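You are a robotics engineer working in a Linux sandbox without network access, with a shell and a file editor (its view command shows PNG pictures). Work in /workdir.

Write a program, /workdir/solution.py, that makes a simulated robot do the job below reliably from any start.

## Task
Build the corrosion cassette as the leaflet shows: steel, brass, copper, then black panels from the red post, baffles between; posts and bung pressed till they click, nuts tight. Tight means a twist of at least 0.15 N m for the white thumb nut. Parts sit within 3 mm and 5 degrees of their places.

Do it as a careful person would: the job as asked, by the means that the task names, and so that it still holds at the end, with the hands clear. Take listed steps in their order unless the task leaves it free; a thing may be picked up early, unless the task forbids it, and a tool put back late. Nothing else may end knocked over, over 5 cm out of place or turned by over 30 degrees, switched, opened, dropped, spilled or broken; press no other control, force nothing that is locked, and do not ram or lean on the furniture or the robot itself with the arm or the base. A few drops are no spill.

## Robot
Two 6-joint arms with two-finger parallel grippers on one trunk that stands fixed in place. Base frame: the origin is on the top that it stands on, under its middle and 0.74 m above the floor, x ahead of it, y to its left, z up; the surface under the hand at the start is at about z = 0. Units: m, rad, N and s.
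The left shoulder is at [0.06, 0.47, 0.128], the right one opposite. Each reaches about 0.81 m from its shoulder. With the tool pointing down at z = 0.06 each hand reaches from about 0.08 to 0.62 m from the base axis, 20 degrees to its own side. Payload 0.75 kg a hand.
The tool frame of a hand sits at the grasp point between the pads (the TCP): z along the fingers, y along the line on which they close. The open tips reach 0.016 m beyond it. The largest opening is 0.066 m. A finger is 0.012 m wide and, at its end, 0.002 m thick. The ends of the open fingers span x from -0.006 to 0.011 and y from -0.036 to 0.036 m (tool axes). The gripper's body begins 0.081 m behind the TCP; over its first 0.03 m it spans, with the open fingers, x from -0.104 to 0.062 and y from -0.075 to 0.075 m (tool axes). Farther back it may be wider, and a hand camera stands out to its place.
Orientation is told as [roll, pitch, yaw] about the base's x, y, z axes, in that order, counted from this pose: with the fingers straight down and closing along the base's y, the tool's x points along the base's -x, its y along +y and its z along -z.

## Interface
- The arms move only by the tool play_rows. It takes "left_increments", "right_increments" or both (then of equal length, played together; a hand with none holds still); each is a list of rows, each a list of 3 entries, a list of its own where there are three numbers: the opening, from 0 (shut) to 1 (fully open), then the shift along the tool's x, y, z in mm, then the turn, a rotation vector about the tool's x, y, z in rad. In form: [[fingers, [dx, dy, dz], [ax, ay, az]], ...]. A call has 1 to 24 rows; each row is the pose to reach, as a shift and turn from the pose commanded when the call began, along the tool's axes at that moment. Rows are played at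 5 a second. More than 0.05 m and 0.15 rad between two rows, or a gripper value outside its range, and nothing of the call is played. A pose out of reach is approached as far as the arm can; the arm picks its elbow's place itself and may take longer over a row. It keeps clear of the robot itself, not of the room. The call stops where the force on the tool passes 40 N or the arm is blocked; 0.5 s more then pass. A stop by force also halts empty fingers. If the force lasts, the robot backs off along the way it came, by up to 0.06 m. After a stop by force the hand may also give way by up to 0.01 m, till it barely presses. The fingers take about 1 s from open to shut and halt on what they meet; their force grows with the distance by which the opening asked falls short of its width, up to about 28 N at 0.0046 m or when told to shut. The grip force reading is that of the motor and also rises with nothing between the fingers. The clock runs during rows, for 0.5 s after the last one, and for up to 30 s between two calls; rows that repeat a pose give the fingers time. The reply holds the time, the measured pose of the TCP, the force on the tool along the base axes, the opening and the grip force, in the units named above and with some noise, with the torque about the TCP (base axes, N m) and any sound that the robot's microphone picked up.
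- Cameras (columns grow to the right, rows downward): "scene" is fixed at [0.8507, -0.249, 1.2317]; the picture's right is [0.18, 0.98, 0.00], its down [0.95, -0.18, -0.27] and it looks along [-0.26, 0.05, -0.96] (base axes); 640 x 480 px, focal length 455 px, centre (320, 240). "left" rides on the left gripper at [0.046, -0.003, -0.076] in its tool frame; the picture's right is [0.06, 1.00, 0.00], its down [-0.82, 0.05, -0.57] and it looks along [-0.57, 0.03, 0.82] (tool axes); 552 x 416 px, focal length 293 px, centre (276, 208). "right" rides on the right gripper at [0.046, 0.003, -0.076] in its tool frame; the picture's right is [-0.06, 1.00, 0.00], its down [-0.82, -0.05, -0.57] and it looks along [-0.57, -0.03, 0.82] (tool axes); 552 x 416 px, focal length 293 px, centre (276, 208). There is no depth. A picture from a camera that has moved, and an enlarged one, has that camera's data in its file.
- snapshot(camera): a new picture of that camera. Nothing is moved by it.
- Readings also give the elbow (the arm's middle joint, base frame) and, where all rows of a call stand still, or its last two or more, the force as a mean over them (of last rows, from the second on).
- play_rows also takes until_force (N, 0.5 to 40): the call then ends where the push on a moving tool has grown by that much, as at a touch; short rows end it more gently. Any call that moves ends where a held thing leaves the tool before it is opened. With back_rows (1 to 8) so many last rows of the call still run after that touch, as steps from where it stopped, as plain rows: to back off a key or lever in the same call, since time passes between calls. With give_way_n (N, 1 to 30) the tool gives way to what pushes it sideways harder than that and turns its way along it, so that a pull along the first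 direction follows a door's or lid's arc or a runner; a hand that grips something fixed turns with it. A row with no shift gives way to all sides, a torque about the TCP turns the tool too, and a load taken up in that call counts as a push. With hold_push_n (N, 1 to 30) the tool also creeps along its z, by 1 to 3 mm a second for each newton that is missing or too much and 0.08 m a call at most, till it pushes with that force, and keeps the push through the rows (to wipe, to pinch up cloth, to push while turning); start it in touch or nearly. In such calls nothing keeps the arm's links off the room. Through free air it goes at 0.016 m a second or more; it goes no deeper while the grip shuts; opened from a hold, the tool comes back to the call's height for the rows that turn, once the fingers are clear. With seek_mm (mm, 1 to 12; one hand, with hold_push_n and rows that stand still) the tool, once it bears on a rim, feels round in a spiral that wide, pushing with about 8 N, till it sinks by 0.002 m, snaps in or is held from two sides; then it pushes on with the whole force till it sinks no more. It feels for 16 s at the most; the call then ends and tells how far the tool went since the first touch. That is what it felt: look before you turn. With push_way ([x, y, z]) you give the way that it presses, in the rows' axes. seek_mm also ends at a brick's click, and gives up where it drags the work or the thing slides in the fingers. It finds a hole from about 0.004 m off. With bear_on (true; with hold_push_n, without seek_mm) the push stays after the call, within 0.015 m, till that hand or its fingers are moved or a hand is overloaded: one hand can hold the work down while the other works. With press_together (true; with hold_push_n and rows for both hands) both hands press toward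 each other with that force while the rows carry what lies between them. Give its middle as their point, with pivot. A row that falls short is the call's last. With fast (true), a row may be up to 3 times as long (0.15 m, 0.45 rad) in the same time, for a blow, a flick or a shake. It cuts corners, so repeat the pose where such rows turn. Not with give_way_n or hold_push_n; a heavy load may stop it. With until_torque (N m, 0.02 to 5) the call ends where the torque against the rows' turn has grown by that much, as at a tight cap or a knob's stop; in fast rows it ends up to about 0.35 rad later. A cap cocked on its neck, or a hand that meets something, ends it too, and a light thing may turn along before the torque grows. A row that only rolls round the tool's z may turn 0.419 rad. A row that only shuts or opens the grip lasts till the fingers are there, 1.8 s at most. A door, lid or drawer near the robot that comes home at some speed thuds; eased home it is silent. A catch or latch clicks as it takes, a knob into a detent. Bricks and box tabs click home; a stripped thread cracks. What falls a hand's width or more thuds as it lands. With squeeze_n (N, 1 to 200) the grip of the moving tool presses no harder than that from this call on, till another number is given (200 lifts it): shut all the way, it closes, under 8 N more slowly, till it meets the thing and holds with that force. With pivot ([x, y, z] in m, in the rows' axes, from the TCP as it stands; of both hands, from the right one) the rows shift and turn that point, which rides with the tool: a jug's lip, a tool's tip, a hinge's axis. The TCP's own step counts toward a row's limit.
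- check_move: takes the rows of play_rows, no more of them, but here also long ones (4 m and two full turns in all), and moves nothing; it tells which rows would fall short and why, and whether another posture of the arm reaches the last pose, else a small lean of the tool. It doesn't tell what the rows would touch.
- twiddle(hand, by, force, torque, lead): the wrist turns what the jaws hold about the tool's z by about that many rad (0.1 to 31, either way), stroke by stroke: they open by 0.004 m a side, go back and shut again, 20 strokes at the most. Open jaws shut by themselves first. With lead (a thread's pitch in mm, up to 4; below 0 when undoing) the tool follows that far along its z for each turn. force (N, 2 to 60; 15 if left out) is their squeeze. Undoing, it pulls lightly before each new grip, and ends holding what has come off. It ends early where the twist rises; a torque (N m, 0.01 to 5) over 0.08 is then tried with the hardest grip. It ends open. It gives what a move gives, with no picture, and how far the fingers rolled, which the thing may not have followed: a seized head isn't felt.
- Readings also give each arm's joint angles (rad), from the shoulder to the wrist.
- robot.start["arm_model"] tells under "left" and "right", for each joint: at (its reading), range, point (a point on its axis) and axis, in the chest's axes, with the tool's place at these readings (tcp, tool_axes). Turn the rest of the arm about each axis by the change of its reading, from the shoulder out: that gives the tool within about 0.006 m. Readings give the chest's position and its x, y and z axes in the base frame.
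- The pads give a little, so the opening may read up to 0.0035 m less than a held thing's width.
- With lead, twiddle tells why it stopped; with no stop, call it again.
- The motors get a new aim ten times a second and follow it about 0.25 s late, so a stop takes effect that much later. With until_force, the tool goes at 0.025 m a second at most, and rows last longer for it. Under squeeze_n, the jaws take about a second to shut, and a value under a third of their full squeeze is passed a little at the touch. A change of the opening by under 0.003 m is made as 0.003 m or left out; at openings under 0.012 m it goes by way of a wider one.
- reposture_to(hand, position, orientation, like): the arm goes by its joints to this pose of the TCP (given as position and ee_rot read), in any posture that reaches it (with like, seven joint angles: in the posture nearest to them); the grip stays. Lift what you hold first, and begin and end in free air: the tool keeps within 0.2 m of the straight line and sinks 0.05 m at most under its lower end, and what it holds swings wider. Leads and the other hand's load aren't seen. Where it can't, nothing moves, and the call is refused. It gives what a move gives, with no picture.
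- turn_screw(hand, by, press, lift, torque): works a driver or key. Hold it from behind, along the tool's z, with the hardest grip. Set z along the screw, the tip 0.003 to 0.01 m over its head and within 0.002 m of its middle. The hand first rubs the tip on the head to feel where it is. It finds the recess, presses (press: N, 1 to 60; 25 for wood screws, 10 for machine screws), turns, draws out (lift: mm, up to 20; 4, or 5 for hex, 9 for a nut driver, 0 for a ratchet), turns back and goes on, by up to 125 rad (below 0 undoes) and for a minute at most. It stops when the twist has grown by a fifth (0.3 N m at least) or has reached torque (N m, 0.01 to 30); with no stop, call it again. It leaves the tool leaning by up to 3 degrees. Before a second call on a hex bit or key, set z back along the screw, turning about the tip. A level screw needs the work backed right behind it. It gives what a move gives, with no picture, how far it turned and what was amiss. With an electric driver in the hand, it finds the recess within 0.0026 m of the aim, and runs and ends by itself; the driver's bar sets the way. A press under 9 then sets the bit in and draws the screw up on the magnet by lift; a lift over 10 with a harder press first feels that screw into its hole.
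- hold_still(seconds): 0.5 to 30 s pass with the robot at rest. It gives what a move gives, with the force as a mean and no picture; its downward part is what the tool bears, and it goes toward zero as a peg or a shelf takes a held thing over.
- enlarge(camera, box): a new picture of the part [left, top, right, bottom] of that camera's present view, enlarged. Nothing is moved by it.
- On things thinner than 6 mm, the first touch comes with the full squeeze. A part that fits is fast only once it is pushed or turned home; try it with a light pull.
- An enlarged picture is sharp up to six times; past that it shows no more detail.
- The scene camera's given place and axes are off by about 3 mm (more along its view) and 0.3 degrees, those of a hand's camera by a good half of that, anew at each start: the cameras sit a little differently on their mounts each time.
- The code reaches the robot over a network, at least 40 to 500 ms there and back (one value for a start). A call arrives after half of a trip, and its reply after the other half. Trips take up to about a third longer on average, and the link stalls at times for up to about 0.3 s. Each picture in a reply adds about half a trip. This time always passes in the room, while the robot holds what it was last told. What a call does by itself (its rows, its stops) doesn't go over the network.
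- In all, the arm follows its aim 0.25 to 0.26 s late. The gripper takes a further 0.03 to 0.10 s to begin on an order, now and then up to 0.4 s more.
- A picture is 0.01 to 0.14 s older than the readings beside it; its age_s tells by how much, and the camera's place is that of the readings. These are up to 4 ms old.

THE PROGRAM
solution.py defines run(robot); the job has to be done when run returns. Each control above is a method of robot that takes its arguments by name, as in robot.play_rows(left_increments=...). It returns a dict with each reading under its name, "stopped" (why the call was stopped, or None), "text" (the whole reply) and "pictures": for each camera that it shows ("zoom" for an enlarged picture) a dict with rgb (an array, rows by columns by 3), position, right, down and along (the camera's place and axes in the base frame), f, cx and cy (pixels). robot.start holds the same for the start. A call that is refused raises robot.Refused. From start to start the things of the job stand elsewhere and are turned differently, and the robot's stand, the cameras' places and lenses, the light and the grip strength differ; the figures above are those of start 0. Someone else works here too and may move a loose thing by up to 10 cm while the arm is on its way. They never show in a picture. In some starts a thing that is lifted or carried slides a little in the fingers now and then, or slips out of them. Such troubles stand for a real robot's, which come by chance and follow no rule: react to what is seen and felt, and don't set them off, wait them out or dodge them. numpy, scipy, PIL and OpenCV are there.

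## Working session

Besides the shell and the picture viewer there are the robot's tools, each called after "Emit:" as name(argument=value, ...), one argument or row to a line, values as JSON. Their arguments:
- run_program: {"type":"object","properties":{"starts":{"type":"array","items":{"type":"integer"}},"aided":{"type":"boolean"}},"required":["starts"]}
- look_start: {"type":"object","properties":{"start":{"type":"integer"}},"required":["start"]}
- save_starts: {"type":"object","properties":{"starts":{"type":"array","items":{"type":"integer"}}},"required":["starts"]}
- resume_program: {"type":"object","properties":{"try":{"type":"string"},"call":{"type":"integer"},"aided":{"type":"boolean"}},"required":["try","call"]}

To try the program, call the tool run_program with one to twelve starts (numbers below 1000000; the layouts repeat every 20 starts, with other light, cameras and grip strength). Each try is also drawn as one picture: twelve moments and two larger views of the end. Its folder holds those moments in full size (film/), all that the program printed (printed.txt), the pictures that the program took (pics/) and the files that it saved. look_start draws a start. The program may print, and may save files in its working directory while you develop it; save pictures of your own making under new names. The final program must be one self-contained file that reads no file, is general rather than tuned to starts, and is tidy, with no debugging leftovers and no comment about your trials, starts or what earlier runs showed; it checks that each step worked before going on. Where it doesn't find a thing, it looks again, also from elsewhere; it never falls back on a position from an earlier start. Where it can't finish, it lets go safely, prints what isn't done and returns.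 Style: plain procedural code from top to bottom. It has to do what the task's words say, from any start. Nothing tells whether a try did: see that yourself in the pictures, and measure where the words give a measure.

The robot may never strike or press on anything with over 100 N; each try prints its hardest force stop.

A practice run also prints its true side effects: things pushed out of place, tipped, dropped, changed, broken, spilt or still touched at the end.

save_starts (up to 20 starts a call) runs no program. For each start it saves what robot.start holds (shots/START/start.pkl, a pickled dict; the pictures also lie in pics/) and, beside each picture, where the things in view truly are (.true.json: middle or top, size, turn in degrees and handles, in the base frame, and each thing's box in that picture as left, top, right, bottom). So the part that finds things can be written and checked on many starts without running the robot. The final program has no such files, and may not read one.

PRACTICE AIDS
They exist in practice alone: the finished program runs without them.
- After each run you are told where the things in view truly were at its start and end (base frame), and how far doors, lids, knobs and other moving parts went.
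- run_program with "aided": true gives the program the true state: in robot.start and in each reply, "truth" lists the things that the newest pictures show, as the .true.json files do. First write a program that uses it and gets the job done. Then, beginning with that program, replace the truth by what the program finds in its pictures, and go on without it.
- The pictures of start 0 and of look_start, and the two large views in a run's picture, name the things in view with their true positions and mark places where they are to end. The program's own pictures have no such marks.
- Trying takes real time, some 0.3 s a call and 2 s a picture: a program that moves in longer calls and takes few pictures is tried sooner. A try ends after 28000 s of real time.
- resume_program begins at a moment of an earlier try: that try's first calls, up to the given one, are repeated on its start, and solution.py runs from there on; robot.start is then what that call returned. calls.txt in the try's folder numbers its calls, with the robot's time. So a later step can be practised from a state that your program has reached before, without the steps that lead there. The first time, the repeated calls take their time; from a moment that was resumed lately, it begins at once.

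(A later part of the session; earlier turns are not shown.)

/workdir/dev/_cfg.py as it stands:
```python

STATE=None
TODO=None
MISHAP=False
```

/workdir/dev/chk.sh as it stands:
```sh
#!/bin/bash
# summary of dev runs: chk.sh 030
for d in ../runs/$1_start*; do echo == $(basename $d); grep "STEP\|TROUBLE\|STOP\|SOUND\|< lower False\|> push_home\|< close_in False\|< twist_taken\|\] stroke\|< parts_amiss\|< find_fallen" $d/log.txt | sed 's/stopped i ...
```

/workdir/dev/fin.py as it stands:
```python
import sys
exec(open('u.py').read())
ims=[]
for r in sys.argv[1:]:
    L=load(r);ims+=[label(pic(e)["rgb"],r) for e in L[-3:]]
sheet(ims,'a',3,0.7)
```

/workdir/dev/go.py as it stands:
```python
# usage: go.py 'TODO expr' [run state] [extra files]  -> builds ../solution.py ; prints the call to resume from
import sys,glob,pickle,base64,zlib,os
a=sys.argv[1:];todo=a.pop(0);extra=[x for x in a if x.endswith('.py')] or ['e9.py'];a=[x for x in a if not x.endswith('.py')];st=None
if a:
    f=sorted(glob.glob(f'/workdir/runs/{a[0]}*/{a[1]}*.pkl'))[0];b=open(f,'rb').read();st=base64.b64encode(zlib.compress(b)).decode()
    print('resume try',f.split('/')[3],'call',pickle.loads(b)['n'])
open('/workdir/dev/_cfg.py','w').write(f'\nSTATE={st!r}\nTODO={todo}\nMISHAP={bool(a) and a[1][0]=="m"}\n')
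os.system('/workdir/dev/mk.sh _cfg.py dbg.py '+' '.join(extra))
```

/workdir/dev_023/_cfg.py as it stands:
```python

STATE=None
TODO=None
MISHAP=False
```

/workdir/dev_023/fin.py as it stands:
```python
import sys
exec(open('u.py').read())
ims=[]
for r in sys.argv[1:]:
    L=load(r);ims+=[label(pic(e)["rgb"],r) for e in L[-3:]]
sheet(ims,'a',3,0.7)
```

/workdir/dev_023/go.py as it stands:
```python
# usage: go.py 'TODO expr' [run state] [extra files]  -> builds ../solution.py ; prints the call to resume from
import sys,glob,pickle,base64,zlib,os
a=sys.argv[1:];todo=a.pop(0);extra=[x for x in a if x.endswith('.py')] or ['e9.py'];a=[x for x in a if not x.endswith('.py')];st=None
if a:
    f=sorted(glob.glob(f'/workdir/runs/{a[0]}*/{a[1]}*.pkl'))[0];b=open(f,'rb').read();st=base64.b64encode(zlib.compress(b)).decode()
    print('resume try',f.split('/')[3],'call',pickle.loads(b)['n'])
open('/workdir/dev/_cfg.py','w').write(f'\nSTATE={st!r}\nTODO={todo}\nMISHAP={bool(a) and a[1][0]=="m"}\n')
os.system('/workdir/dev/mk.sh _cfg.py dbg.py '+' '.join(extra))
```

Emit:
run_program(
  starts=[193,162,163,168],
)

```text
start 193: the program ran to its end; ended at 2379 s after 1148 calls; force stops 0; side effects: none; picture: runs/032_start193/film.png
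truly, at the start (base frame, m): cassette base middle [0.499, 0.026, 0.016], turned 89.0 degrees; slotted rail middle [0.627, 0.122, 0.014], turned -79.0 degrees; slotted rail middle [0.519, 0.277, 0.017], turned -178.0 degrees; steel panel middle [0.539, -0.297, 0.036], turned 91.0 degrees; steel panel middle [0.614, -0.337, 0.036], turned 91.0 degrees; white baffle middle [0.465, -0.382, 0.036], turned 91.0 degrees; brass panel middle [0.613, -0.253, 0.036], turned 91.0 degrees; brass panel middle [0.465, -0.34, 0.036], turned 91.0 degrees; white baffle middle [0.54, -0.381, 0.036], turned 91.0 degrees; copper panel middle [0.615, -0.379, 0.036], turned 91.0 degrees; copper panel middle [0.538, -0.255, 0.036], turned 91.0 degrees; white baffle middle [0.464, -0.298, 0.036], turned 91.0 degrees; anodised panel middle [0.614, -0.295, 0.036], turned 91.0 degrees; anodised panel middle [0.539, -0.339, 0.036], turned 91.0 degrees; keeper bar middle [0.518, 0.323, 0.02], turned -178.0 degrees; purple lot tag middle [0.386, -0.291, 0.027], turned 91.0 degrees
truly, at the end (base frame, m): cassette base middle [0.498, 0.026, 0.016], turned 88.0 degrees; slotted rail middle [0.523, 0.025, 0.029], turned -92.0 degrees; slotted rail middle [0.474, 0.027, 0.029], turned 88.0 degrees; steel panel middle [0.496, -0.074, 0.056], turned 88.0 degrees; steel panel middle [0.495, -0.054, 0.056], turned 88.0 degrees; white baffle middle [0.498, 0.026, 0.056], turned 88.0 degrees; brass panel middle [0.499, 0.006, 0.056], turned 88.0 degrees; brass panel middle [0.498, -0.014, 0.056], turned 88.0 degrees; white baffle middle [0.502, 0.086, 0.056], turned -92.0 degrees; copper panel middle [0.5, 0.066, 0.056], turned -92.0 degrees; copper panel middle [0.5, 0.045, 0.056], turned -92.0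 degrees; white baffle middle [0.497, -0.034, 0.056], turned 88.0 degrees; anodised panel middle [0.502, 0.125, 0.056], turned -92.0 degrees; anodised panel middle [0.501, 0.106, 0.056], turned -92.0 degrees; keeper bar middle [0.498, 0.025, 0.093], turned 88.0 degrees; purple lot tag middle [0.554, 0.094, 0.039], turned 88.0 degrees
68 trouble: the bung is not where it was
The cassette is built.

start 162: the program ran to its end; ended at 2216 s after 1095 calls; force stops 0; side effects: none; picture: runs/032_start162/film.png
truly, at the start (base frame, m): cassette base middle [0.457, -0.149, 0.016], turned 94.0 degrees; slotted rail middle [0.275, 0.32, 0.011], turned 15.0 degrees; slotted rail middle [0.465, 0.124, 0.017], turned 180.0 degrees; steel panel middle [0.5, -0.429, 0.036], turned 90.0 degrees; steel panel middle [0.575, -0.471, 0.036], turned 90.0 degrees; white baffle middle [0.425, -0.513, 0.036], turned 90.0 degrees; brass panel middle [0.575, -0.387, 0.036], turned 90.0 degrees; brass panel middle [0.425, -0.471, 0.036], turned 90.0 degrees; white baffle middle [0.5, -0.513, 0.036], turned 90.0 degrees; copper panel middle [0.575, -0.513, 0.036], turned 90.0 degrees; copper panel middle [0.5, -0.387, 0.036], turned 90.0 degrees; white baffle middle [0.425, -0.429, 0.036], turned 90.0 degrees; anodised panel middle [0.575, -0.429, 0.036], turned 90.0 degrees; anodised panel middle [0.5, -0.471, 0.036], turned 90.0 degrees; keeper bar middle [0.466, 0.17, 0.02], turned 180.0 degrees; purple lot tag middle [0.348, -0.42, 0.027], turned 90.0 degrees
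truly, at the end (base frame, m): cassette base middle [0.454, -0.147, 0.016], turned 96.0 degrees; slotted rail middle [0.478, -0.144, 0.029], turned -84.0 degrees; slotted rail middle [0.43, -0.149, 0.029], turned 96.0 degrees; steel panel middle [0.464, -0.246, 0.056], turned 96.0 degrees; steel panel middle [0.463, -0.226, 0.056], turned 96.0 degrees; white baffle middle [0.449, -0.087, 0.056], turned -84.0 degrees; brass panel middle [0.457, -0.166, 0.056], turned 96.0 degrees; brass panel middle [0.459, -0.186, 0.056], turned -84.0 degrees; white baffle middle [0.454, -0.147, 0.056], turned 96.0 degrees; copper panel middle [0.45, -0.107, 0.056], turned 96.0 degrees; copper panel middle [0.453, -0.126, 0.056], turned 96.0 degrees; white baffle middle [0.46, -0.206, 0.056], turned -84.0 degrees; anodised panel middle [0.444, -0.047, 0.056], turned 96.0 degrees; anodised panel middle [0.447, -0.067, 0.056], turned 96.0 degrees; keeper bar middle [0.454, -0.148, 0.093], turned 96.0 degrees; purple lot tag middle [0.499, -0.072, 0.039], turned 96.0 degrees
The cassette is built.

start 163: the program ran to its end; ended at 2024 s after 1128 calls; force stops 0; side effects: none; picture: runs/032_start163/film.png
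truly, at the start (base frame, m): cassette base middle [0.429, -0.165, 0.016], turned 80.0 degrees; slotted rail middle [0.595, -0.157, 0.011], turned -111.0 degrees; slotted rail middle [0.466, 0.123, 0.017], turned 179.0 degrees; steel panel middle [0.489, -0.438, 0.036], turned 89.0 degrees; steel panel middle [0.564, -0.481, 0.036], turned 89.0 degrees; white baffle middle [0.413, -0.52, 0.036], turned 89.0 degrees; brass panel middle [0.565, -0.397, 0.036], turned 89.0 degrees; brass panel middle [0.414, -0.478, 0.036], turned 89.0 degrees; white baffle middle [0.488, -0.522, 0.036], turned 89.0 degrees; copper panel middle [0.563, -0.523, 0.036], turned 89.0 degrees; copper panel middle [0.49, -0.396, 0.036], turned 89.0 degrees; white baffle middle [0.414, -0.436, 0.036], turned 89.0 degrees; anodised panel middle [0.564, -0.439, 0.036], turned 89.0 degrees; anodised panel middle [0.489, -0.48, 0.036], turned 89.0 degrees; keeper bar middle [0.467, 0.169, 0.02], turned 179.0 degrees; purple lot tag middle [0.338, -0.426, 0.027], turned 89.0 degrees
truly, at the end (base frame, m): cassette base middle [0.429, -0.165, 0.016], turned 80.0 degrees; slotted rail middle [0.453, -0.169, 0.029], turned -100.0 degrees; slotted rail middle [0.406, -0.161, 0.029], turned 80.0 degrees; steel panel middle [0.413, -0.263, 0.056], turned 80.0 degrees; steel panel middle [0.416, -0.244, 0.056], turned 80.0 degrees; white baffle middle [0.419, -0.224, 0.056], turned 81.0 degrees; brass panel middle [0.426, -0.184, 0.056], turned 80.0 degrees; brass panel middle [0.423, -0.204, 0.056], turned 81.0 degrees; white baffle middle [0.43, -0.164, 0.056], turned -100.0 degrees; copper panel middle [0.437, -0.125, 0.056], turned 80.0 degrees; copper panel middle [0.432, -0.145, 0.056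], turned -100.0 degrees; white baffle middle [0.44, -0.105, 0.056], turned -100.0 degrees; anodised panel middle [0.444, -0.086, 0.056], turned 80.0 degrees; anodised panel middle [0.446, -0.066, 0.056], turned -100.0 degrees; keeper bar middle [0.43, -0.165, 0.093], turned 80.0 degrees; purple lot tag middle [0.494, -0.104, 0.039], turned 81.0 degrees
The cassette is built.

start 168: the program ran to its end; ended at 2521 s after 1163 calls; force stops 0; side effects: none; picture: runs/032_start168/film.png
truly, at the start (base frame, m): cassette base middle [0.511, -0.017, 0.016], turned 88.0 degrees; slotted rail middle [0.388, 0.127, 0.015], turned 101.0 degrees; slotted rail middle [0.515, 0.274, 0.017], turned 180.0 degrees; steel panel middle [0.543, -0.284, 0.036], turned 91.0 degrees; steel panel middle [0.619, -0.324, 0.036], turned 91.0 degrees; white baffle middle [0.47, -0.369, 0.036], turned 91.0 degrees; brass panel middle [0.617, -0.24, 0.036], turned 91.0 degrees; brass panel middle [0.469, -0.327, 0.036], turned 91.0 degrees; white baffle middle [0.545, -0.368, 0.036], turned 91.0 degrees; copper panel middle [0.62, -0.366, 0.036], turned 91.0 degrees; copper panel middle [0.542, -0.242, 0.036], turned 91.0 degrees; white baffle middle [0.468, -0.285, 0.036], turned 91.0 degrees; anodised panel middle [0.618, -0.282, 0.036], turned 91.0 degrees; anodised panel middle [0.544, -0.326, 0.036], turned 91.0 degrees; keeper bar middle [0.516, 0.32, 0.02], turned 180.0 degrees; purple lot tag middle [0.391, -0.278, 0.027], turned 91.0 degrees
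truly, at the end (base frame, m): cassette base middle [0.51, -0.017, 0.016], turned 87.0 degrees; slotted rail middle [0.534, -0.018, 0.029], turned -93.0 degrees; steel panel middle [0.506, -0.117, 0.056], turned 87.0 degrees; steel panel middle [0.507, -0.096, 0.056], turned 87.0 degrees; white baffle middle [0.511, -0.016, 0.056], turned 87.0 degrees; brass panel middle [0.51, -0.037, 0.056], turned 88.0 degrees; brass panel middle [0.509, -0.057, 0.056], turned 87.0 degrees; white baffle middle [0.512, 0.043, 0.056], turned -93.0 degrees; copper panel middle [0.511, 0.024, 0.056], turned -93.0 degrees; copper panel middle [0.512, 0.003, 0.056], turned 88.0 degrees; white baffle middle [0.508, -0.077, 0.056], turned 87.0 degrees; anodised panel middle [0.514, 0.083, 0.056], turned -93.0 degrees; anodised panel middle [0.515, 0.063, 0.056], turned -93.0 degrees; keeper bar middle [0.51, -0.018, 0.093], turned 87.0 degrees; purple lot tag middle [0.566, 0.049, 0.039], turned 88.0 degrees; red post middle [0.503, -0.165, 0.059], turned 177.0 degrees
The cassette is built.
```

```bash
cd /workdir/dev; ./chk.sh 032; rm -f ../pics/a.png; python3 fin.py 032_start193 032_start162 032_start163 032_start168; sed -n '/STEP 0/,/STEP 1/p' ../runs/032_start193/log.txt | grep -v "fit scene \(panel\|base\|board\|rack\)" | cut -c1-150 | head -90
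```

```text
== 032_start162
[48] STEP 0 orange bung t 12
    [98] SOUND ['heard: snap']
[521] STEP 14 red post t 102
    [567] SOUND ['heard: snap']
[574] STEP 15 green post t 1
    [604] SOUND ['heard: snap']
[658] STEP 17 white nut t 12
    [709] stroke right 0 720 540
    [820] < twist_taken 0.3
[821] STEP 18 white nut t 16
    [853] stroke left 30 620 530
    [1014] STOP  row 4 (left hand): the torque grew by the amount asked
    [1032] < twist_taken 0.35
[1033] STEP 19 purple tag t 
    [1065] < lower False [-0.8, -1.0, 22.4] 0.4 tilt 27 bend 0.78
    [1092] < parts_amiss  []
== 032_start163
[52] STEP 0 orange bung t 12
    [100] SOUND ['heard: snap']
[547] STEP 14 red post t 938
    [588] SOUND ['heard: snap']
[595] STEP 15 green post t 1
    [624] SOUND ['heard: snap']
[677] STEP 17 white nut t 11
    [728] stroke right 0 720 540
    [823] STOP  row 3 (right hand): the torque grew by the amount asked
    [840] < twist_taken 0.31
[841] STEP 18 white nut t 15
    [871] stroke right 30 380 310
    [1067] STOP  row 7 (right hand): the torque grew by the amount asked
    [1083] < twist_taken 0.34
[1084] STEP 19 purple tag t 
    [1125] < parts_amiss  []
== 032_start168
[51] STEP 0 orange bung t 14
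    [104] SOUND ['heard: snap']
    [111] > push_home bung range(12, 25, 4)
[645] STEP 14 red post t 131
    [695] SOUND ['heard: snap']
[702] STEP 15 green post t 1
    [735] SOUND ['heard: snap']
[773] STEP 17 white nut t 15
    [821] stroke right 30 370 250
    [941] < twist_taken 0.37
[942] STEP 18 white nut t 20
    [973] stroke left 30 650 540
    [1086] STOP  row 15 (left hand): the torque grew by the amount asked
    [1103] < twist_taken 0.34
[1104] STEP 19 purple tag t 
    [1160] < parts_amiss  []
== 032_start193
[48] STEP 0 orange bung t 13
    [68] TROUBLE the bung is not where it was
[83] STEP 0 orange bung t 23
    [114] SOUND ['heard: snap']
[641] STEP 14 red post t 128
    [687] SOUND ['heard: snap']
[695] STEP 15 green post t 1
    [724] SOUND ['heard: snap']
[762] STEP 17 white nut t 15
    [793] stroke right 30 370 250
    [917] STOP  row 5 (right hand): the torque grew by the amount asked
    [932] < twist_taken 0.3
[933] STEP 18 white nut t 18
    [961] stroke left 30 660 540
    [1091] < twist_taken 0.35
[1092] STEP 19 purple tag t 
    [1145] < parts_amiss  []
[48] STEP 0 orange bung t 131.4 real 159
[48] > hindrance_to bung 
[48] < hindrance_to  rail 1
[48] > take rail 1 left  0.01 
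[48] > close_in left rail 1  0.01
[51]   fit left rack True 0.83 57 [-0.8, -2.3, 3.2] [-0.0, 0.3, 0.2]
[51]   fit left rail 1 True 0.93 350 [-0.9, -1.6, 0.9] [-0.4, -0.2, -0.4]
[51] > rule_out_lookalikes rail 1 
[51] < rule_out_lookalikes None [631.0, 120.0, 4.0] [0.0, -0.03, 1.0] 100
[54] < close_in True tilt 45 bend 0.89 w 13.4 [-0.1, -1.2, -0.9]
[56]   fit left rail 1 True 0.87 337 [-0.5, -1.4, 1.9] [1.1, -0.3, -0.5]
[56] < take None tilt 45 bend 0.86 [3.5, 1.1, 24.3]
[56] > lay_aside rail 1 bung
[56] > set_down rail 1 
[59]   fit left rail 1 True 0.89 340 [1.3, 1.7, -1.3] [-0.5, -0.3, 0.2]
[64]   fit left board True 0.76 203 [2.3, 1.8, 1.2] [-0.0, -0.2, 0.0]
[64]   fit left rail 1 True 0.85 350 [-0.9, 1.1, -0.1] [0.2, 0.2, -0.2]
[64] > take bung left  0.02 
[64] > close_in left bung  0.02
[68]   fit left bung False 0.09 198 [-1.2, 3.0, 2.0] [-0.0, 0.1, -0.1]
[68] > rule_out_lookalikes bung 
[68] < rule_out_lookalikes None [687.0, 58.0, 8.0] [0.2, 0.98, -0.01] 168
[68]   fit left bung False 0.1 199 [-1.2, 3.1, 1.9] [0.0, 0.1, -0.1]
[68] TROUBLE the bung is not where it was
[68] > take_stock_again
[68] > draw_back
[82]   fit scene tag True 0.92 52 [0.0, 0.1, 0.0] [-0.0, 0.0, -0.1]
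[82]   fit scene keeper True 0.93 350 [-0.5, -0.3, -0.0] [-0.1, -0.1, 0.0]
[82]   fit scene red post True 0.99 150 [-0.1, -0.0, -0.1] [-0.1, -0.0, -0.0]
[82]   fit scene green post True 0.99 148 [-0.1, -0.2, -0.0] [-0.1, 0.0, 0.0]
[82]   fit scene rail 1 True 0.9 350 [0.6, -0.9, 0.5] [-3.6, -0.0, 0.1]
[82]   fit scene rail 2 True 0.89 350 [-0.1, 0.1, -0.0] [-0.1, 0.1, 0.0]
[82]   fit scene nut 1 True 0.9 157 [-0.5, 0.2, -0.3] [-0.0, 0.4, 0.0]
[82]   fit scene nut 2 True 0.88 151 [-0.1, -0.4, -0.4] [-0.2, -0.1, 0.0]
[82] > find_again bung 
[82] > find_loose bung 
[83]   fit scene bung True 0.87 161 [0.5, -0.8, -0.3] [-1.4, -2.5, -0.0]
[83] < find_loose True [679.0, 116.0, 8.0] [-0.31, 0.95, -0.01]
[83] < find_again None True
[83] > do_step orange bung 
[83] STEP 0 orange bung t 231.8 real 338
[83] > take bung left  0.02 
[83] > close_in left bung  0.02
[86]   fit left bung True 0.92 198 [-2.6, 2.1, -0.8] [-0.6, -0.3, -0.1]
[86] > rule_out_lookalikes bung 
[86] < rule_out_lookalikes None [679.0, 116.0, 10.0] [-0.3, 0.95, -0.0] -162
[92] < close_in True tilt 47 bend 0.77 w 16.5 [0.7, -0.3, 0.5]
[94]   fit left bung True 0.91 158 [-1.6, 0.2, 0.3] [-3.2, 2.2, -1.2]
[94] < take None tilt 47 bend 0.74 [-2.9, 1.5, 20.6]
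[94] > insert bung 
[99]   fit right base True 0.96 308 [0.5, -0.0, 1.2] [0.2, -0.3, -0.1]
[99]   fit right bung True 0.94 163 [-0.4, -2.7, 2.7] [-0.6, -0.1, 0.2]
[100]   fit left base True 0.95 241 [-0.1, -0.6, 0.5] [0.2, 0.1, -0.1]
[100]   fit left bung True 0.82 150 [0.1, -0.2, 0.2] [0.3, -0.2, 0.1]
[102]   fit right base True 0.98 268 [-0.0, 0.1, 0.0] [0.0, -0.1, -0.0]
[102]   fit right bung True 0.98 154 [-0.2, -0.2, -0.4] [-0.0, 0.0, -0.0]
[103]   fit left base True 0.92 207 [-0.4, 0.2, -0.7] [0.0, 0.1, 0.0]
[103]   fit left bung True 0.74 153 [-0.2, 0.1, -0.9] [-0.2, 0.1, -0.1]
[103] > lower bung  
[108]   fit right base True 0.99 241 [-0.3, -0.1, -0.1] [0.1, -0.0, 0.0]
[108]   fit right bung True 0.96 123 [-0.4, -0.4, 0.3] [0.3, 0.0, -0.1]
[109]   fit left base True 0.95 217 [0.2, 0.1, -0.3] [-0.0, -0.0, 0.1]
[109]   fit left bung True 0.78 151 [0.1, 0.1, 0.0] [-0.2, 0.0, 0.0]
[109] > bear_down left bung 
[111]   fit right base True 0.99 225 [-0.0, 0.0, -0.1] [0.1, 0.0, -0.0]
[111]   fit right bung True 0.96 128 [-0.3, -0.0, 0.2] [-0.2, -0.0, -0.1]
[113]   fit right base True 0.99 208 [-0.1, 0.1, 0.0] [0.1, -0.0, 0.0]
[113]   fit right bung True 0.94 132 [-0.3, -0.6, 0.3] [-1.1, 0.2, -0.0]
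[114] SOUND ['heard: snap']
[115] < bear_down None 1
[116]   fit right base True 0.98 201 [0.2, 0.3, 0.1] [-0.0, -0.0, -0.0]
[116]   fit right bung True 1.0 98 [0.2, 0.2, 0.4] [-0.3, -0.2, 0.2]
[117]   fit left base True 0.93 227 [0.2, 0.3, 0.2] [0.0, 0.0, 0.0]
[117]   fit left bung True 0.8 129 [0.3, 0.3, 0.2] [0.1, 0.0, 0.1]
[117] < lower True [-0.0, 0.4, 0.3] 1.3 tilt 44 bend 0.66
[120]   fit right base True 0.9 295 [0.4, 0.1, -0.2] [-0.0, 0.1, -0.0]
[120]   fit right bung True 1.0 134 [0.1, 2.7, -5.2] [0.2, 0.3, 0.0]
[121]   fit left base True 0.95 271 [-0.2, -0.4, -0.9] [-0.0, 0.1, -0.1]
[121]   fit left bung False 0.69 159 [0.2, 0.3, 0.1] [0.3, -0.5, 0.0]
[121]   fit left bung False 0.7 158 [0.2, 0.3, 0.2] [0.3, -0.4, 0.0]
[122]   fit scene bung True 0.85 98 [0.2, 0.0, -0.1] [0.0, -0.3, 0.0]
[122] < insert None [0.1, 0.4, 0.3] 1.7
[122] > do_step blue rail 
[122] STEP 1 blue rail t 307.1 real 442
```

View /workdir/pics/a.png

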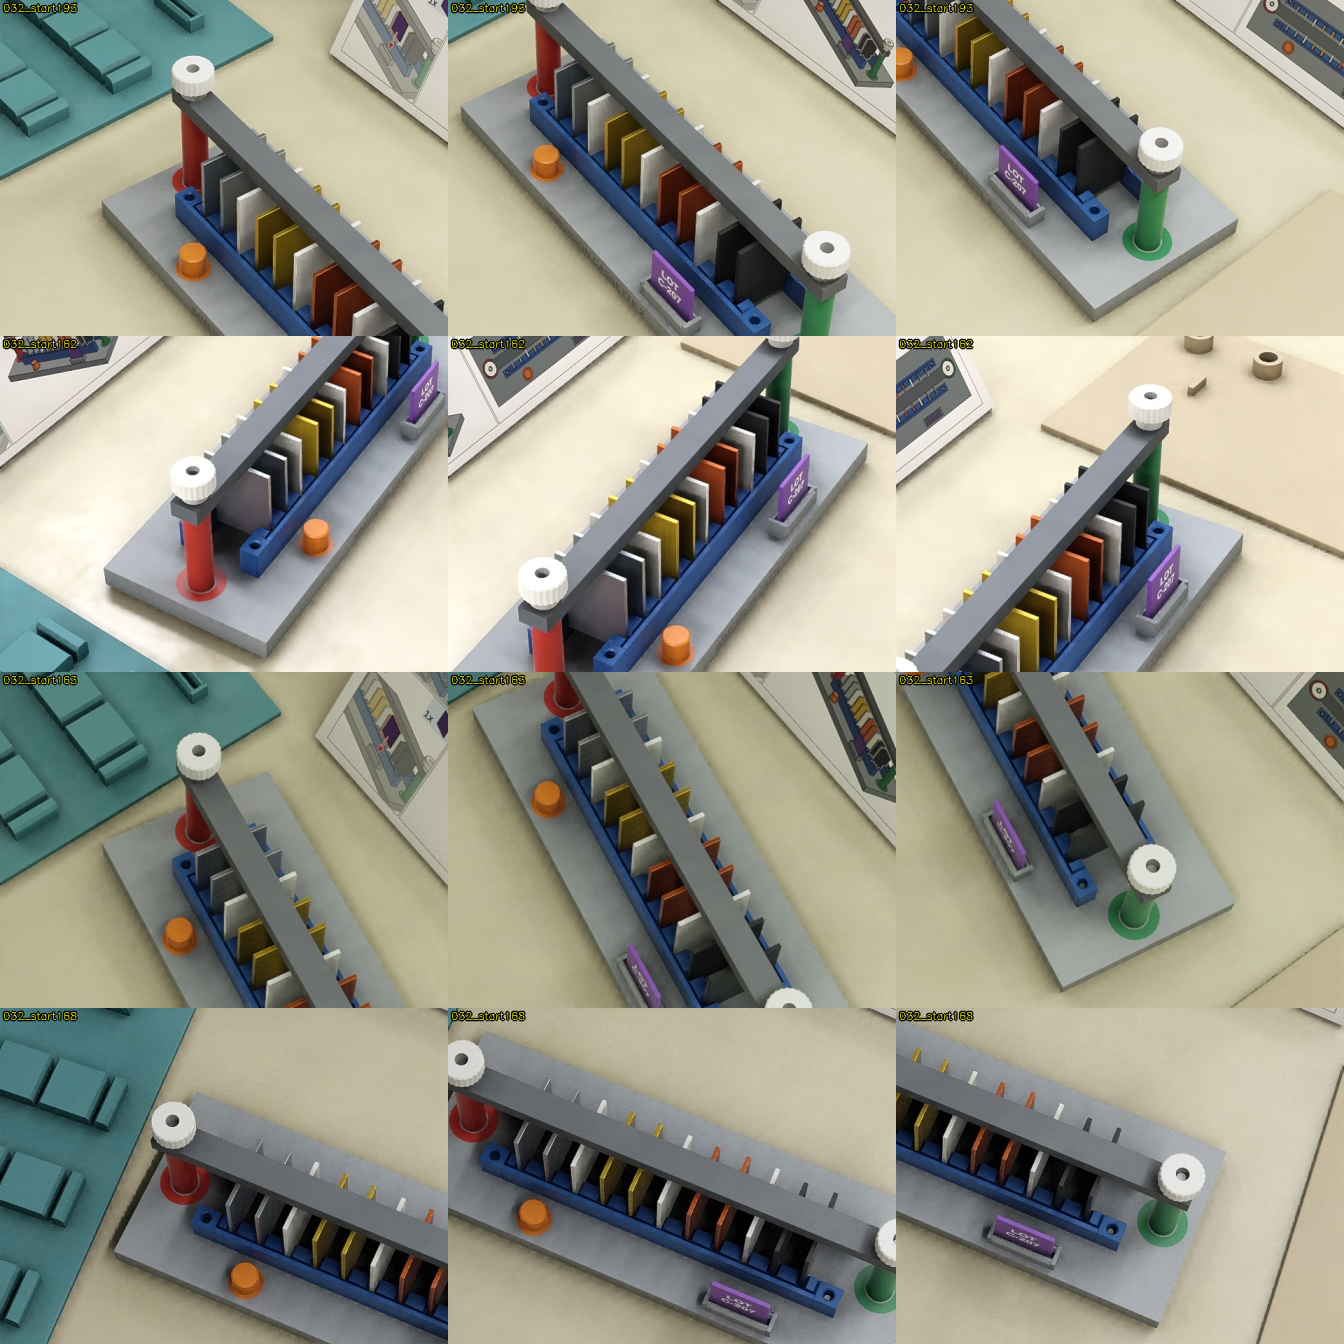

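```bash
cd /workdir/dev; python3 go.py '[0]'
```

```text
(no output)
```

Emit:
run_program(
  starts=[213,233,253],
)

```text
start 213: the program ran to its end; ended at 384 s after 154 calls; force stops 0; side effects: none; picture: runs/033_start213/film.png
truly, at the start (base frame, m): cassette base middle [0.499, 0.026, 0.016], turned 89.0 degrees; slotted rail middle [0.627, 0.122, 0.014], turned -79.0 degrees; slotted rail middle [0.519, 0.277, 0.017], turned -178.0 degrees; steel panel middle [0.539, -0.297, 0.036], turned 91.0 degrees; steel panel middle [0.614, -0.337, 0.036], turned 91.0 degrees; white baffle middle [0.465, -0.382, 0.036], turned 91.0 degrees; brass panel middle [0.613, -0.253, 0.036], turned 91.0 degrees; brass panel middle [0.465, -0.34, 0.036], turned 91.0 degrees; white baffle middle [0.54, -0.381, 0.036], turned 91.0 degrees; copper panel middle [0.615, -0.379, 0.036], turned 91.0 degrees; copper panel middle [0.538, -0.255, 0.036], turned 91.0 degrees; white baffle middle [0.464, -0.298, 0.036], turned 91.0 degrees; anodised panel middle [0.614, -0.295, 0.036], turned 91.0 degrees; anodised panel middle [0.539, -0.339, 0.036], turned 91.0 degrees; keeper bar middle [0.518, 0.323, 0.02], turned -178.0 degrees; purple lot tag middle [0.386, -0.291, 0.027], turned 91.0 degrees
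truly, at the end (base frame, m): cassette base middle [0.499, 0.026, 0.016], turned 89.0 degrees; slotted rail middle [0.378, 0.502, 0.011], turned -120.0 degrees; slotted rail middle [0.519, 0.277, 0.017], turned -178.0 degrees; steel panel middle [0.539, -0.297, 0.036], turned 91.0 degrees; steel panel middle [0.614, -0.337, 0.036], turned 91.0 degrees; white baffle middle [0.465, -0.382, 0.036], turned 91.0 degrees; brass panel middle [0.613, -0.253, 0.036], turned 91.0 degrees; brass panel middle [0.465, -0.34, 0.036], turned 91.0 degrees; white baffle middle [0.54, -0.381, 0.036], turned 91.0 degrees; copper panel middle [0.615, -0.379, 0.036], turned 91.0 degrees; copper panel middle [0.538, -0.255, 0.036], turned 91.0 degrees; white baffle middle [0.464, -0.298, 0.036], turned 91.0 degrees; anodised panel middle [0.614, -0.295, 0.036], turned 91.0 degrees; anodised panel middle [0.539, -0.339, 0.036], turned 91.0 degrees; keeper bar middle [0.518, 0.323, 0.02], turned -178.0 degrees; purple lot tag middle [0.386, -0.291, 0.027], turned 91.0 degrees
The cassette is built.

start 233: the program ran to its end; ended at 364 s after 164 calls; force stops 1, the hardest at 40 N; side effects: none; picture: runs/033_start233/film.png
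truly, at the start (base frame, m): cassette base middle [0.499, 0.026, 0.016], turned 89.0 degrees; slotted rail middle [0.627, 0.122, 0.014], turned -79.0 degrees; slotted rail middle [0.519, 0.277, 0.017], turned -178.0 degrees; steel panel middle [0.539, -0.297, 0.036], turned 91.0 degrees; steel panel middle [0.614, -0.337, 0.036], turned 91.0 degrees; white baffle middle [0.465, -0.382, 0.036], turned 91.0 degrees; brass panel middle [0.613, -0.253, 0.036], turned 91.0 degrees; brass panel middle [0.465, -0.34, 0.036], turned 91.0 degrees; white baffle middle [0.54, -0.381, 0.036], turned 91.0 degrees; copper panel middle [0.615, -0.379, 0.036], turned 91.0 degrees; copper panel middle [0.538, -0.255, 0.036], turned 91.0 degrees; white baffle middle [0.464, -0.298, 0.036], turned 91.0 degrees; anodised panel middle [0.614, -0.295, 0.036], turned 91.0 degrees; anodised panel middle [0.539, -0.339, 0.036], turned 91.0 degrees; keeper bar middle [0.518, 0.323, 0.02], turned -178.0 degrees; purple lot tag middle [0.386, -0.291, 0.027], turned 91.0 degrees
truly, at the end (base frame, m): cassette base middle [0.499, 0.025, 0.016], turned 88.0 degrees; slotted rail middle [0.345, 0.43, 0.011], turned 21.0 degrees; slotted rail middle [0.519, 0.277, 0.017], turned -178.0 degrees; steel panel middle [0.539, -0.297, 0.036], turned 91.0 degrees; steel panel middle [0.614, -0.337, 0.036], turned 91.0 degrees; white baffle middle [0.465, -0.382, 0.036], turned 91.0 degrees; brass panel middle [0.613, -0.253, 0.036], turned 91.0 degrees; brass panel middle [0.465, -0.34, 0.036], turned 91.0 degrees; white baffle middle [0.54, -0.381, 0.036], turned 91.0 degrees; copper panel middle [0.615, -0.379, 0.036], turned 91.0 degrees; copper panel middle [0.538, -0.255, 0.036], turned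 91.0 degrees; white baffle middle [0.464, -0.298, 0.036], turned 91.0 degrees; anodised panel middle [0.614, -0.295, 0.036], turned 91.0 degrees; anodised panel middle [0.539, -0.339, 0.036], turned 91.0 degrees; keeper bar middle [0.518, 0.323, 0.02], turned -178.0 degrees; purple lot tag middle [0.386, -0.291, 0.027], turned 91.0 degrees
The cassette is built.

start 253: the program ran to its end; ended at 351 s after 139 calls; force stops 0; side effects: none; picture: runs/033_start253/film.png
truly, at the start (base frame, m): cassette base middle [0.499, 0.026, 0.016], turned 89.0 degrees; slotted rail middle [0.627, 0.122, 0.014], turned -79.0 degrees; slotted rail middle [0.519, 0.277, 0.017], turned -178.0 degrees; steel panel middle [0.539, -0.297, 0.036], turned 91.0 degrees; steel panel middle [0.614, -0.337, 0.036], turned 91.0 degrees; white baffle middle [0.465, -0.382, 0.036], turned 91.0 degrees; brass panel middle [0.613, -0.253, 0.036], turned 91.0 degrees; brass panel middle [0.465, -0.34, 0.036], turned 91.0 degrees; white baffle middle [0.54, -0.381, 0.036], turned 91.0 degrees; copper panel middle [0.615, -0.379, 0.036], turned 91.0 degrees; copper panel middle [0.538, -0.255, 0.036], turned 91.0 degrees; white baffle middle [0.464, -0.298, 0.036], turned 91.0 degrees; anodised panel middle [0.614, -0.295, 0.036], turned 91.0 degrees; anodised panel middle [0.539, -0.339, 0.036], turned 91.0 degrees; keeper bar middle [0.518, 0.323, 0.02], turned -178.0 degrees; purple lot tag middle [0.386, -0.291, 0.027], turned 91.0 degrees
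truly, at the end (base frame, m): cassette base middle [0.5, 0.026, 0.016], turned 89.0 degrees; slotted rail middle [0.377, 0.5, 0.011], turned -120.0 degrees; slotted rail middle [0.519, 0.277, 0.017], turned -178.0 degrees; steel panel middle [0.539, -0.297, 0.036], turned 91.0 degrees; steel panel middle [0.614, -0.337, 0.036], turned 91.0 degrees; white baffle middle [0.465, -0.382, 0.036], turned 91.0 degrees; brass panel middle [0.613, -0.253, 0.036], turned 91.0 degrees; brass panel middle [0.465, -0.34, 0.036], turned 91.0 degrees; white baffle middle [0.54, -0.381, 0.036], turned 91.0 degrees; copper panel middle [0.615, -0.379, 0.036], turned 91.0 degrees; copper panel middle [0.538, -0.255, 0.036], turned 91.0 degrees; white baffle middle [0.464, -0.298, 0.036], turned 91.0 degrees; anodised panel middle [0.614, -0.295, 0.036], turned 91.0 degrees; anodised panel middle [0.539, -0.339, 0.036], turned 91.0 degrees; keeper bar middle [0.518, 0.323, 0.02], turned -178.0 degrees; purple lot tag middle [0.386, -0.291, 0.027], turned 91.0 degrees
The cassette is built.
```

```bash
cd /workdir/dev; for s in 213 233 253; do echo == $s; sed -n '/STEP 0/,$p' ../runs/033_start$s/log.txt | grep -v "fit .* \(panel\|base\|board\|rack\|rail\)\|rule_out" | sed -n '/> take bung/,$p' | awk '/> insert/{q=1} !(q&&/fit /)' | cut -c1-150 | head -50; done
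```

```text
== 213
[65] > take bung left  0.02 
[65] > close_in left bung  0.02
[69]   fit left bung True 0.91 193 [-0.8, 3.9, -0.7] [-0.3, -0.3, -0.2]
[74] < close_in True tilt 50 bend 0.49 w 25.6 [0.3, 0.8, 0.3]
[76]   fit left bung False 0.61 188 [2.1, 0.8, -5.0] [1.0, -1.8, 0.1]
[76] < take None tilt 50 bend 0.45 [2.9, -3.5, 14.2]
[76] > set_down bung 
[79]   fit left bung False 0.52 124 [-3.2, 1.1, -2.1] [3.4, 10.7, -0.4]
[84]   fit left bung True 0.87 202 [-4.1, 2.3, 2.1] [11.5, 5.8, -0.4]
[84] > take bung right  0.02 
[84] > close_in right bung  0.02
[90]   STRAY from 0.63
[90]   fit right bung True 0.83 193 [4.1, 0.3, -1.8] [-1.5, 3.3, -0.2]
[95] < close_in True tilt 48 bend 0.86 w 16.8 [1.3, 0.7, 0.8]
[97]   fit right bung True 0.95 150 [0.5, 0.4, 1.6] [-0.4, 1.0, -0.2]
[97] < take None tilt 47 bend 0.83 [-1.4, -0.0, 19.6]
[97] > insert bung 
[107] > lower bung  
[113] > bear_down right bung 
[118] SOUND ['heard: snap']
[119] < bear_down None 1
[121] < lower True [0.4, 0.5, 0.6] 4.2 tilt 43 bend 1.07
[125] < insert None [0.5, 0.6, 0.3] 4.3
[125] > push_home bung range(12, 25, 4)
[134] > bear_down right bung range(12, 25, 4)
[139] < bear_down None 1
[144] < push_home None [-0.3, -0.1, -0.2] 0.8
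[144] > let_go_safely
[144] > draw_back
[150] > parts_amiss
[151] < parts_amiss  []
[151] time 384.7
== 233
[62] > take bung left  0.02 
[62] > close_in left bung  0.02
[66]   fit left bung True 0.78 192 [-1.8, 1.9, 2.1] [0.2, 0.3, -0.1]
[71] < close_in True tilt 50 bend 0.43 w 25.0 [1.5, -0.5, -0.1]
[73]   fit left bung True 0.88 169 [0.3, 0.5, 1.0] [-0.0, 10.9, 0.1]
[73] < take None tilt 50 bend 0.40 [4.2, -2.6, 13.0]
[73] > set_down bung 
[76]   fit left bung True 0.88 146 [-0.5, -0.1, 2.0] [-0.2, -1.4, 1.0]
[81]   fit left bung True 0.78 186 [0.3, -0.3, 0.9] [0.1, 1.1, -0.0]
[81] > take bung right  0.02 
[81] > close_in right bung  0.02
[87]   fit right bung True 0.95 194 [2.6, 0.6, -2.7] [0.5, -0.2, 0.2]
[93] < close_in True tilt 45 bend 0.75 w 16.5 [-1.3, 0.2, -1.2]
[95]   fit right bung True 0.98 151 [-0.2, 0.4, 0.0] [0.4, -0.1, 0.1]
[95] < take None tilt 45 bend 0.72 [-4.9, 0.3, 16.9]
[95] > insert bung 
[108] > lower bung  
[116] > bear_down right bung 
[125] STOP stopped in row 4 (right hand): the force on the tool passed its limit at 40 N (the readings are from after the stop); the commanded pose is
[125] SOUND ['heard: snap']
[126] < bear_down None 1
[128] < lower True [0.5, 0.9, 1.2] 5.0 tilt 44 bend 1.14
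[132] < insert None [-0.0, 0.8, 0.7] 6.5
[132] > push_home bung range(12, 25, 4)
[143] > bear_down right bung range(12, 25, 4)
[148] < bear_down None 1
[153] < push_home None [0.0, -0.1, -0.0] 0.7
[153] > let_go_safely
[153] > draw_back
[160] > parts_amiss
[161] < parts_amiss  []
[161] time 385.2
== 253
[64] > take bung left  0.02 
[64] > close_in left bung  0.02
[68]   fit left bung True 0.92 199 [-0.0, 2.0, -0.3] [-0.1, 0.0, -0.1]
[77] < close_in True tilt 50 bend 0.51 w 25.9 [0.2, 0.5, 0.5]
[79]   fit left bung False 0.58 124 [-0.9, 1.2, -3.0] [-0.0, 2.0, -0.2]
[79] < take None tilt 49 bend 0.47 [2.8, -3.5, 14.5]
[79] > set_down bung 
[82]   fit left bung False 0.44 166 [2.3, 2.6, -2.7] [7.5, -2.5, -0.1]
[87]   STRAY from 0.33
[87]   fit left bung True 0.88 194 [1.1, -10.8, 1.0] [1.9, 1.4, 0.5]
[87] > take bung right  0.02 
[87] > close_in right bung  0.02
[93]   fit right bung True 0.85 183 [0.7, -0.7, 0.7] [0.5, -0.5, 0.0]
[98] < close_in True tilt 45 bend 0.98 w 16.6 [-0.9, 1.0, 0.0]
[100]   fit right bung True 0.99 140 [0.6, 0.1, 0.2] [0.8, -0.6, -0.2]
[100] < take None tilt 44 bend 0.95 [-4.6, -0.1, 19.8]
[100] > insert bung 
[112] > lower bung  
[116] > bear_down right bung 
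[121] SOUND ['heard: snap']
[122] < bear_down None 1
[124] < lower True [0.1, 0.1, 0.3] 0.3 tilt 45 bend 0.96
[128] < insert None [-0.2, 0.0, 0.0] 0.5
[128] > let_go_safely
[128] > draw_back
[135] > parts_amiss
[136] < parts_amiss  []
[136] time 352.84
```

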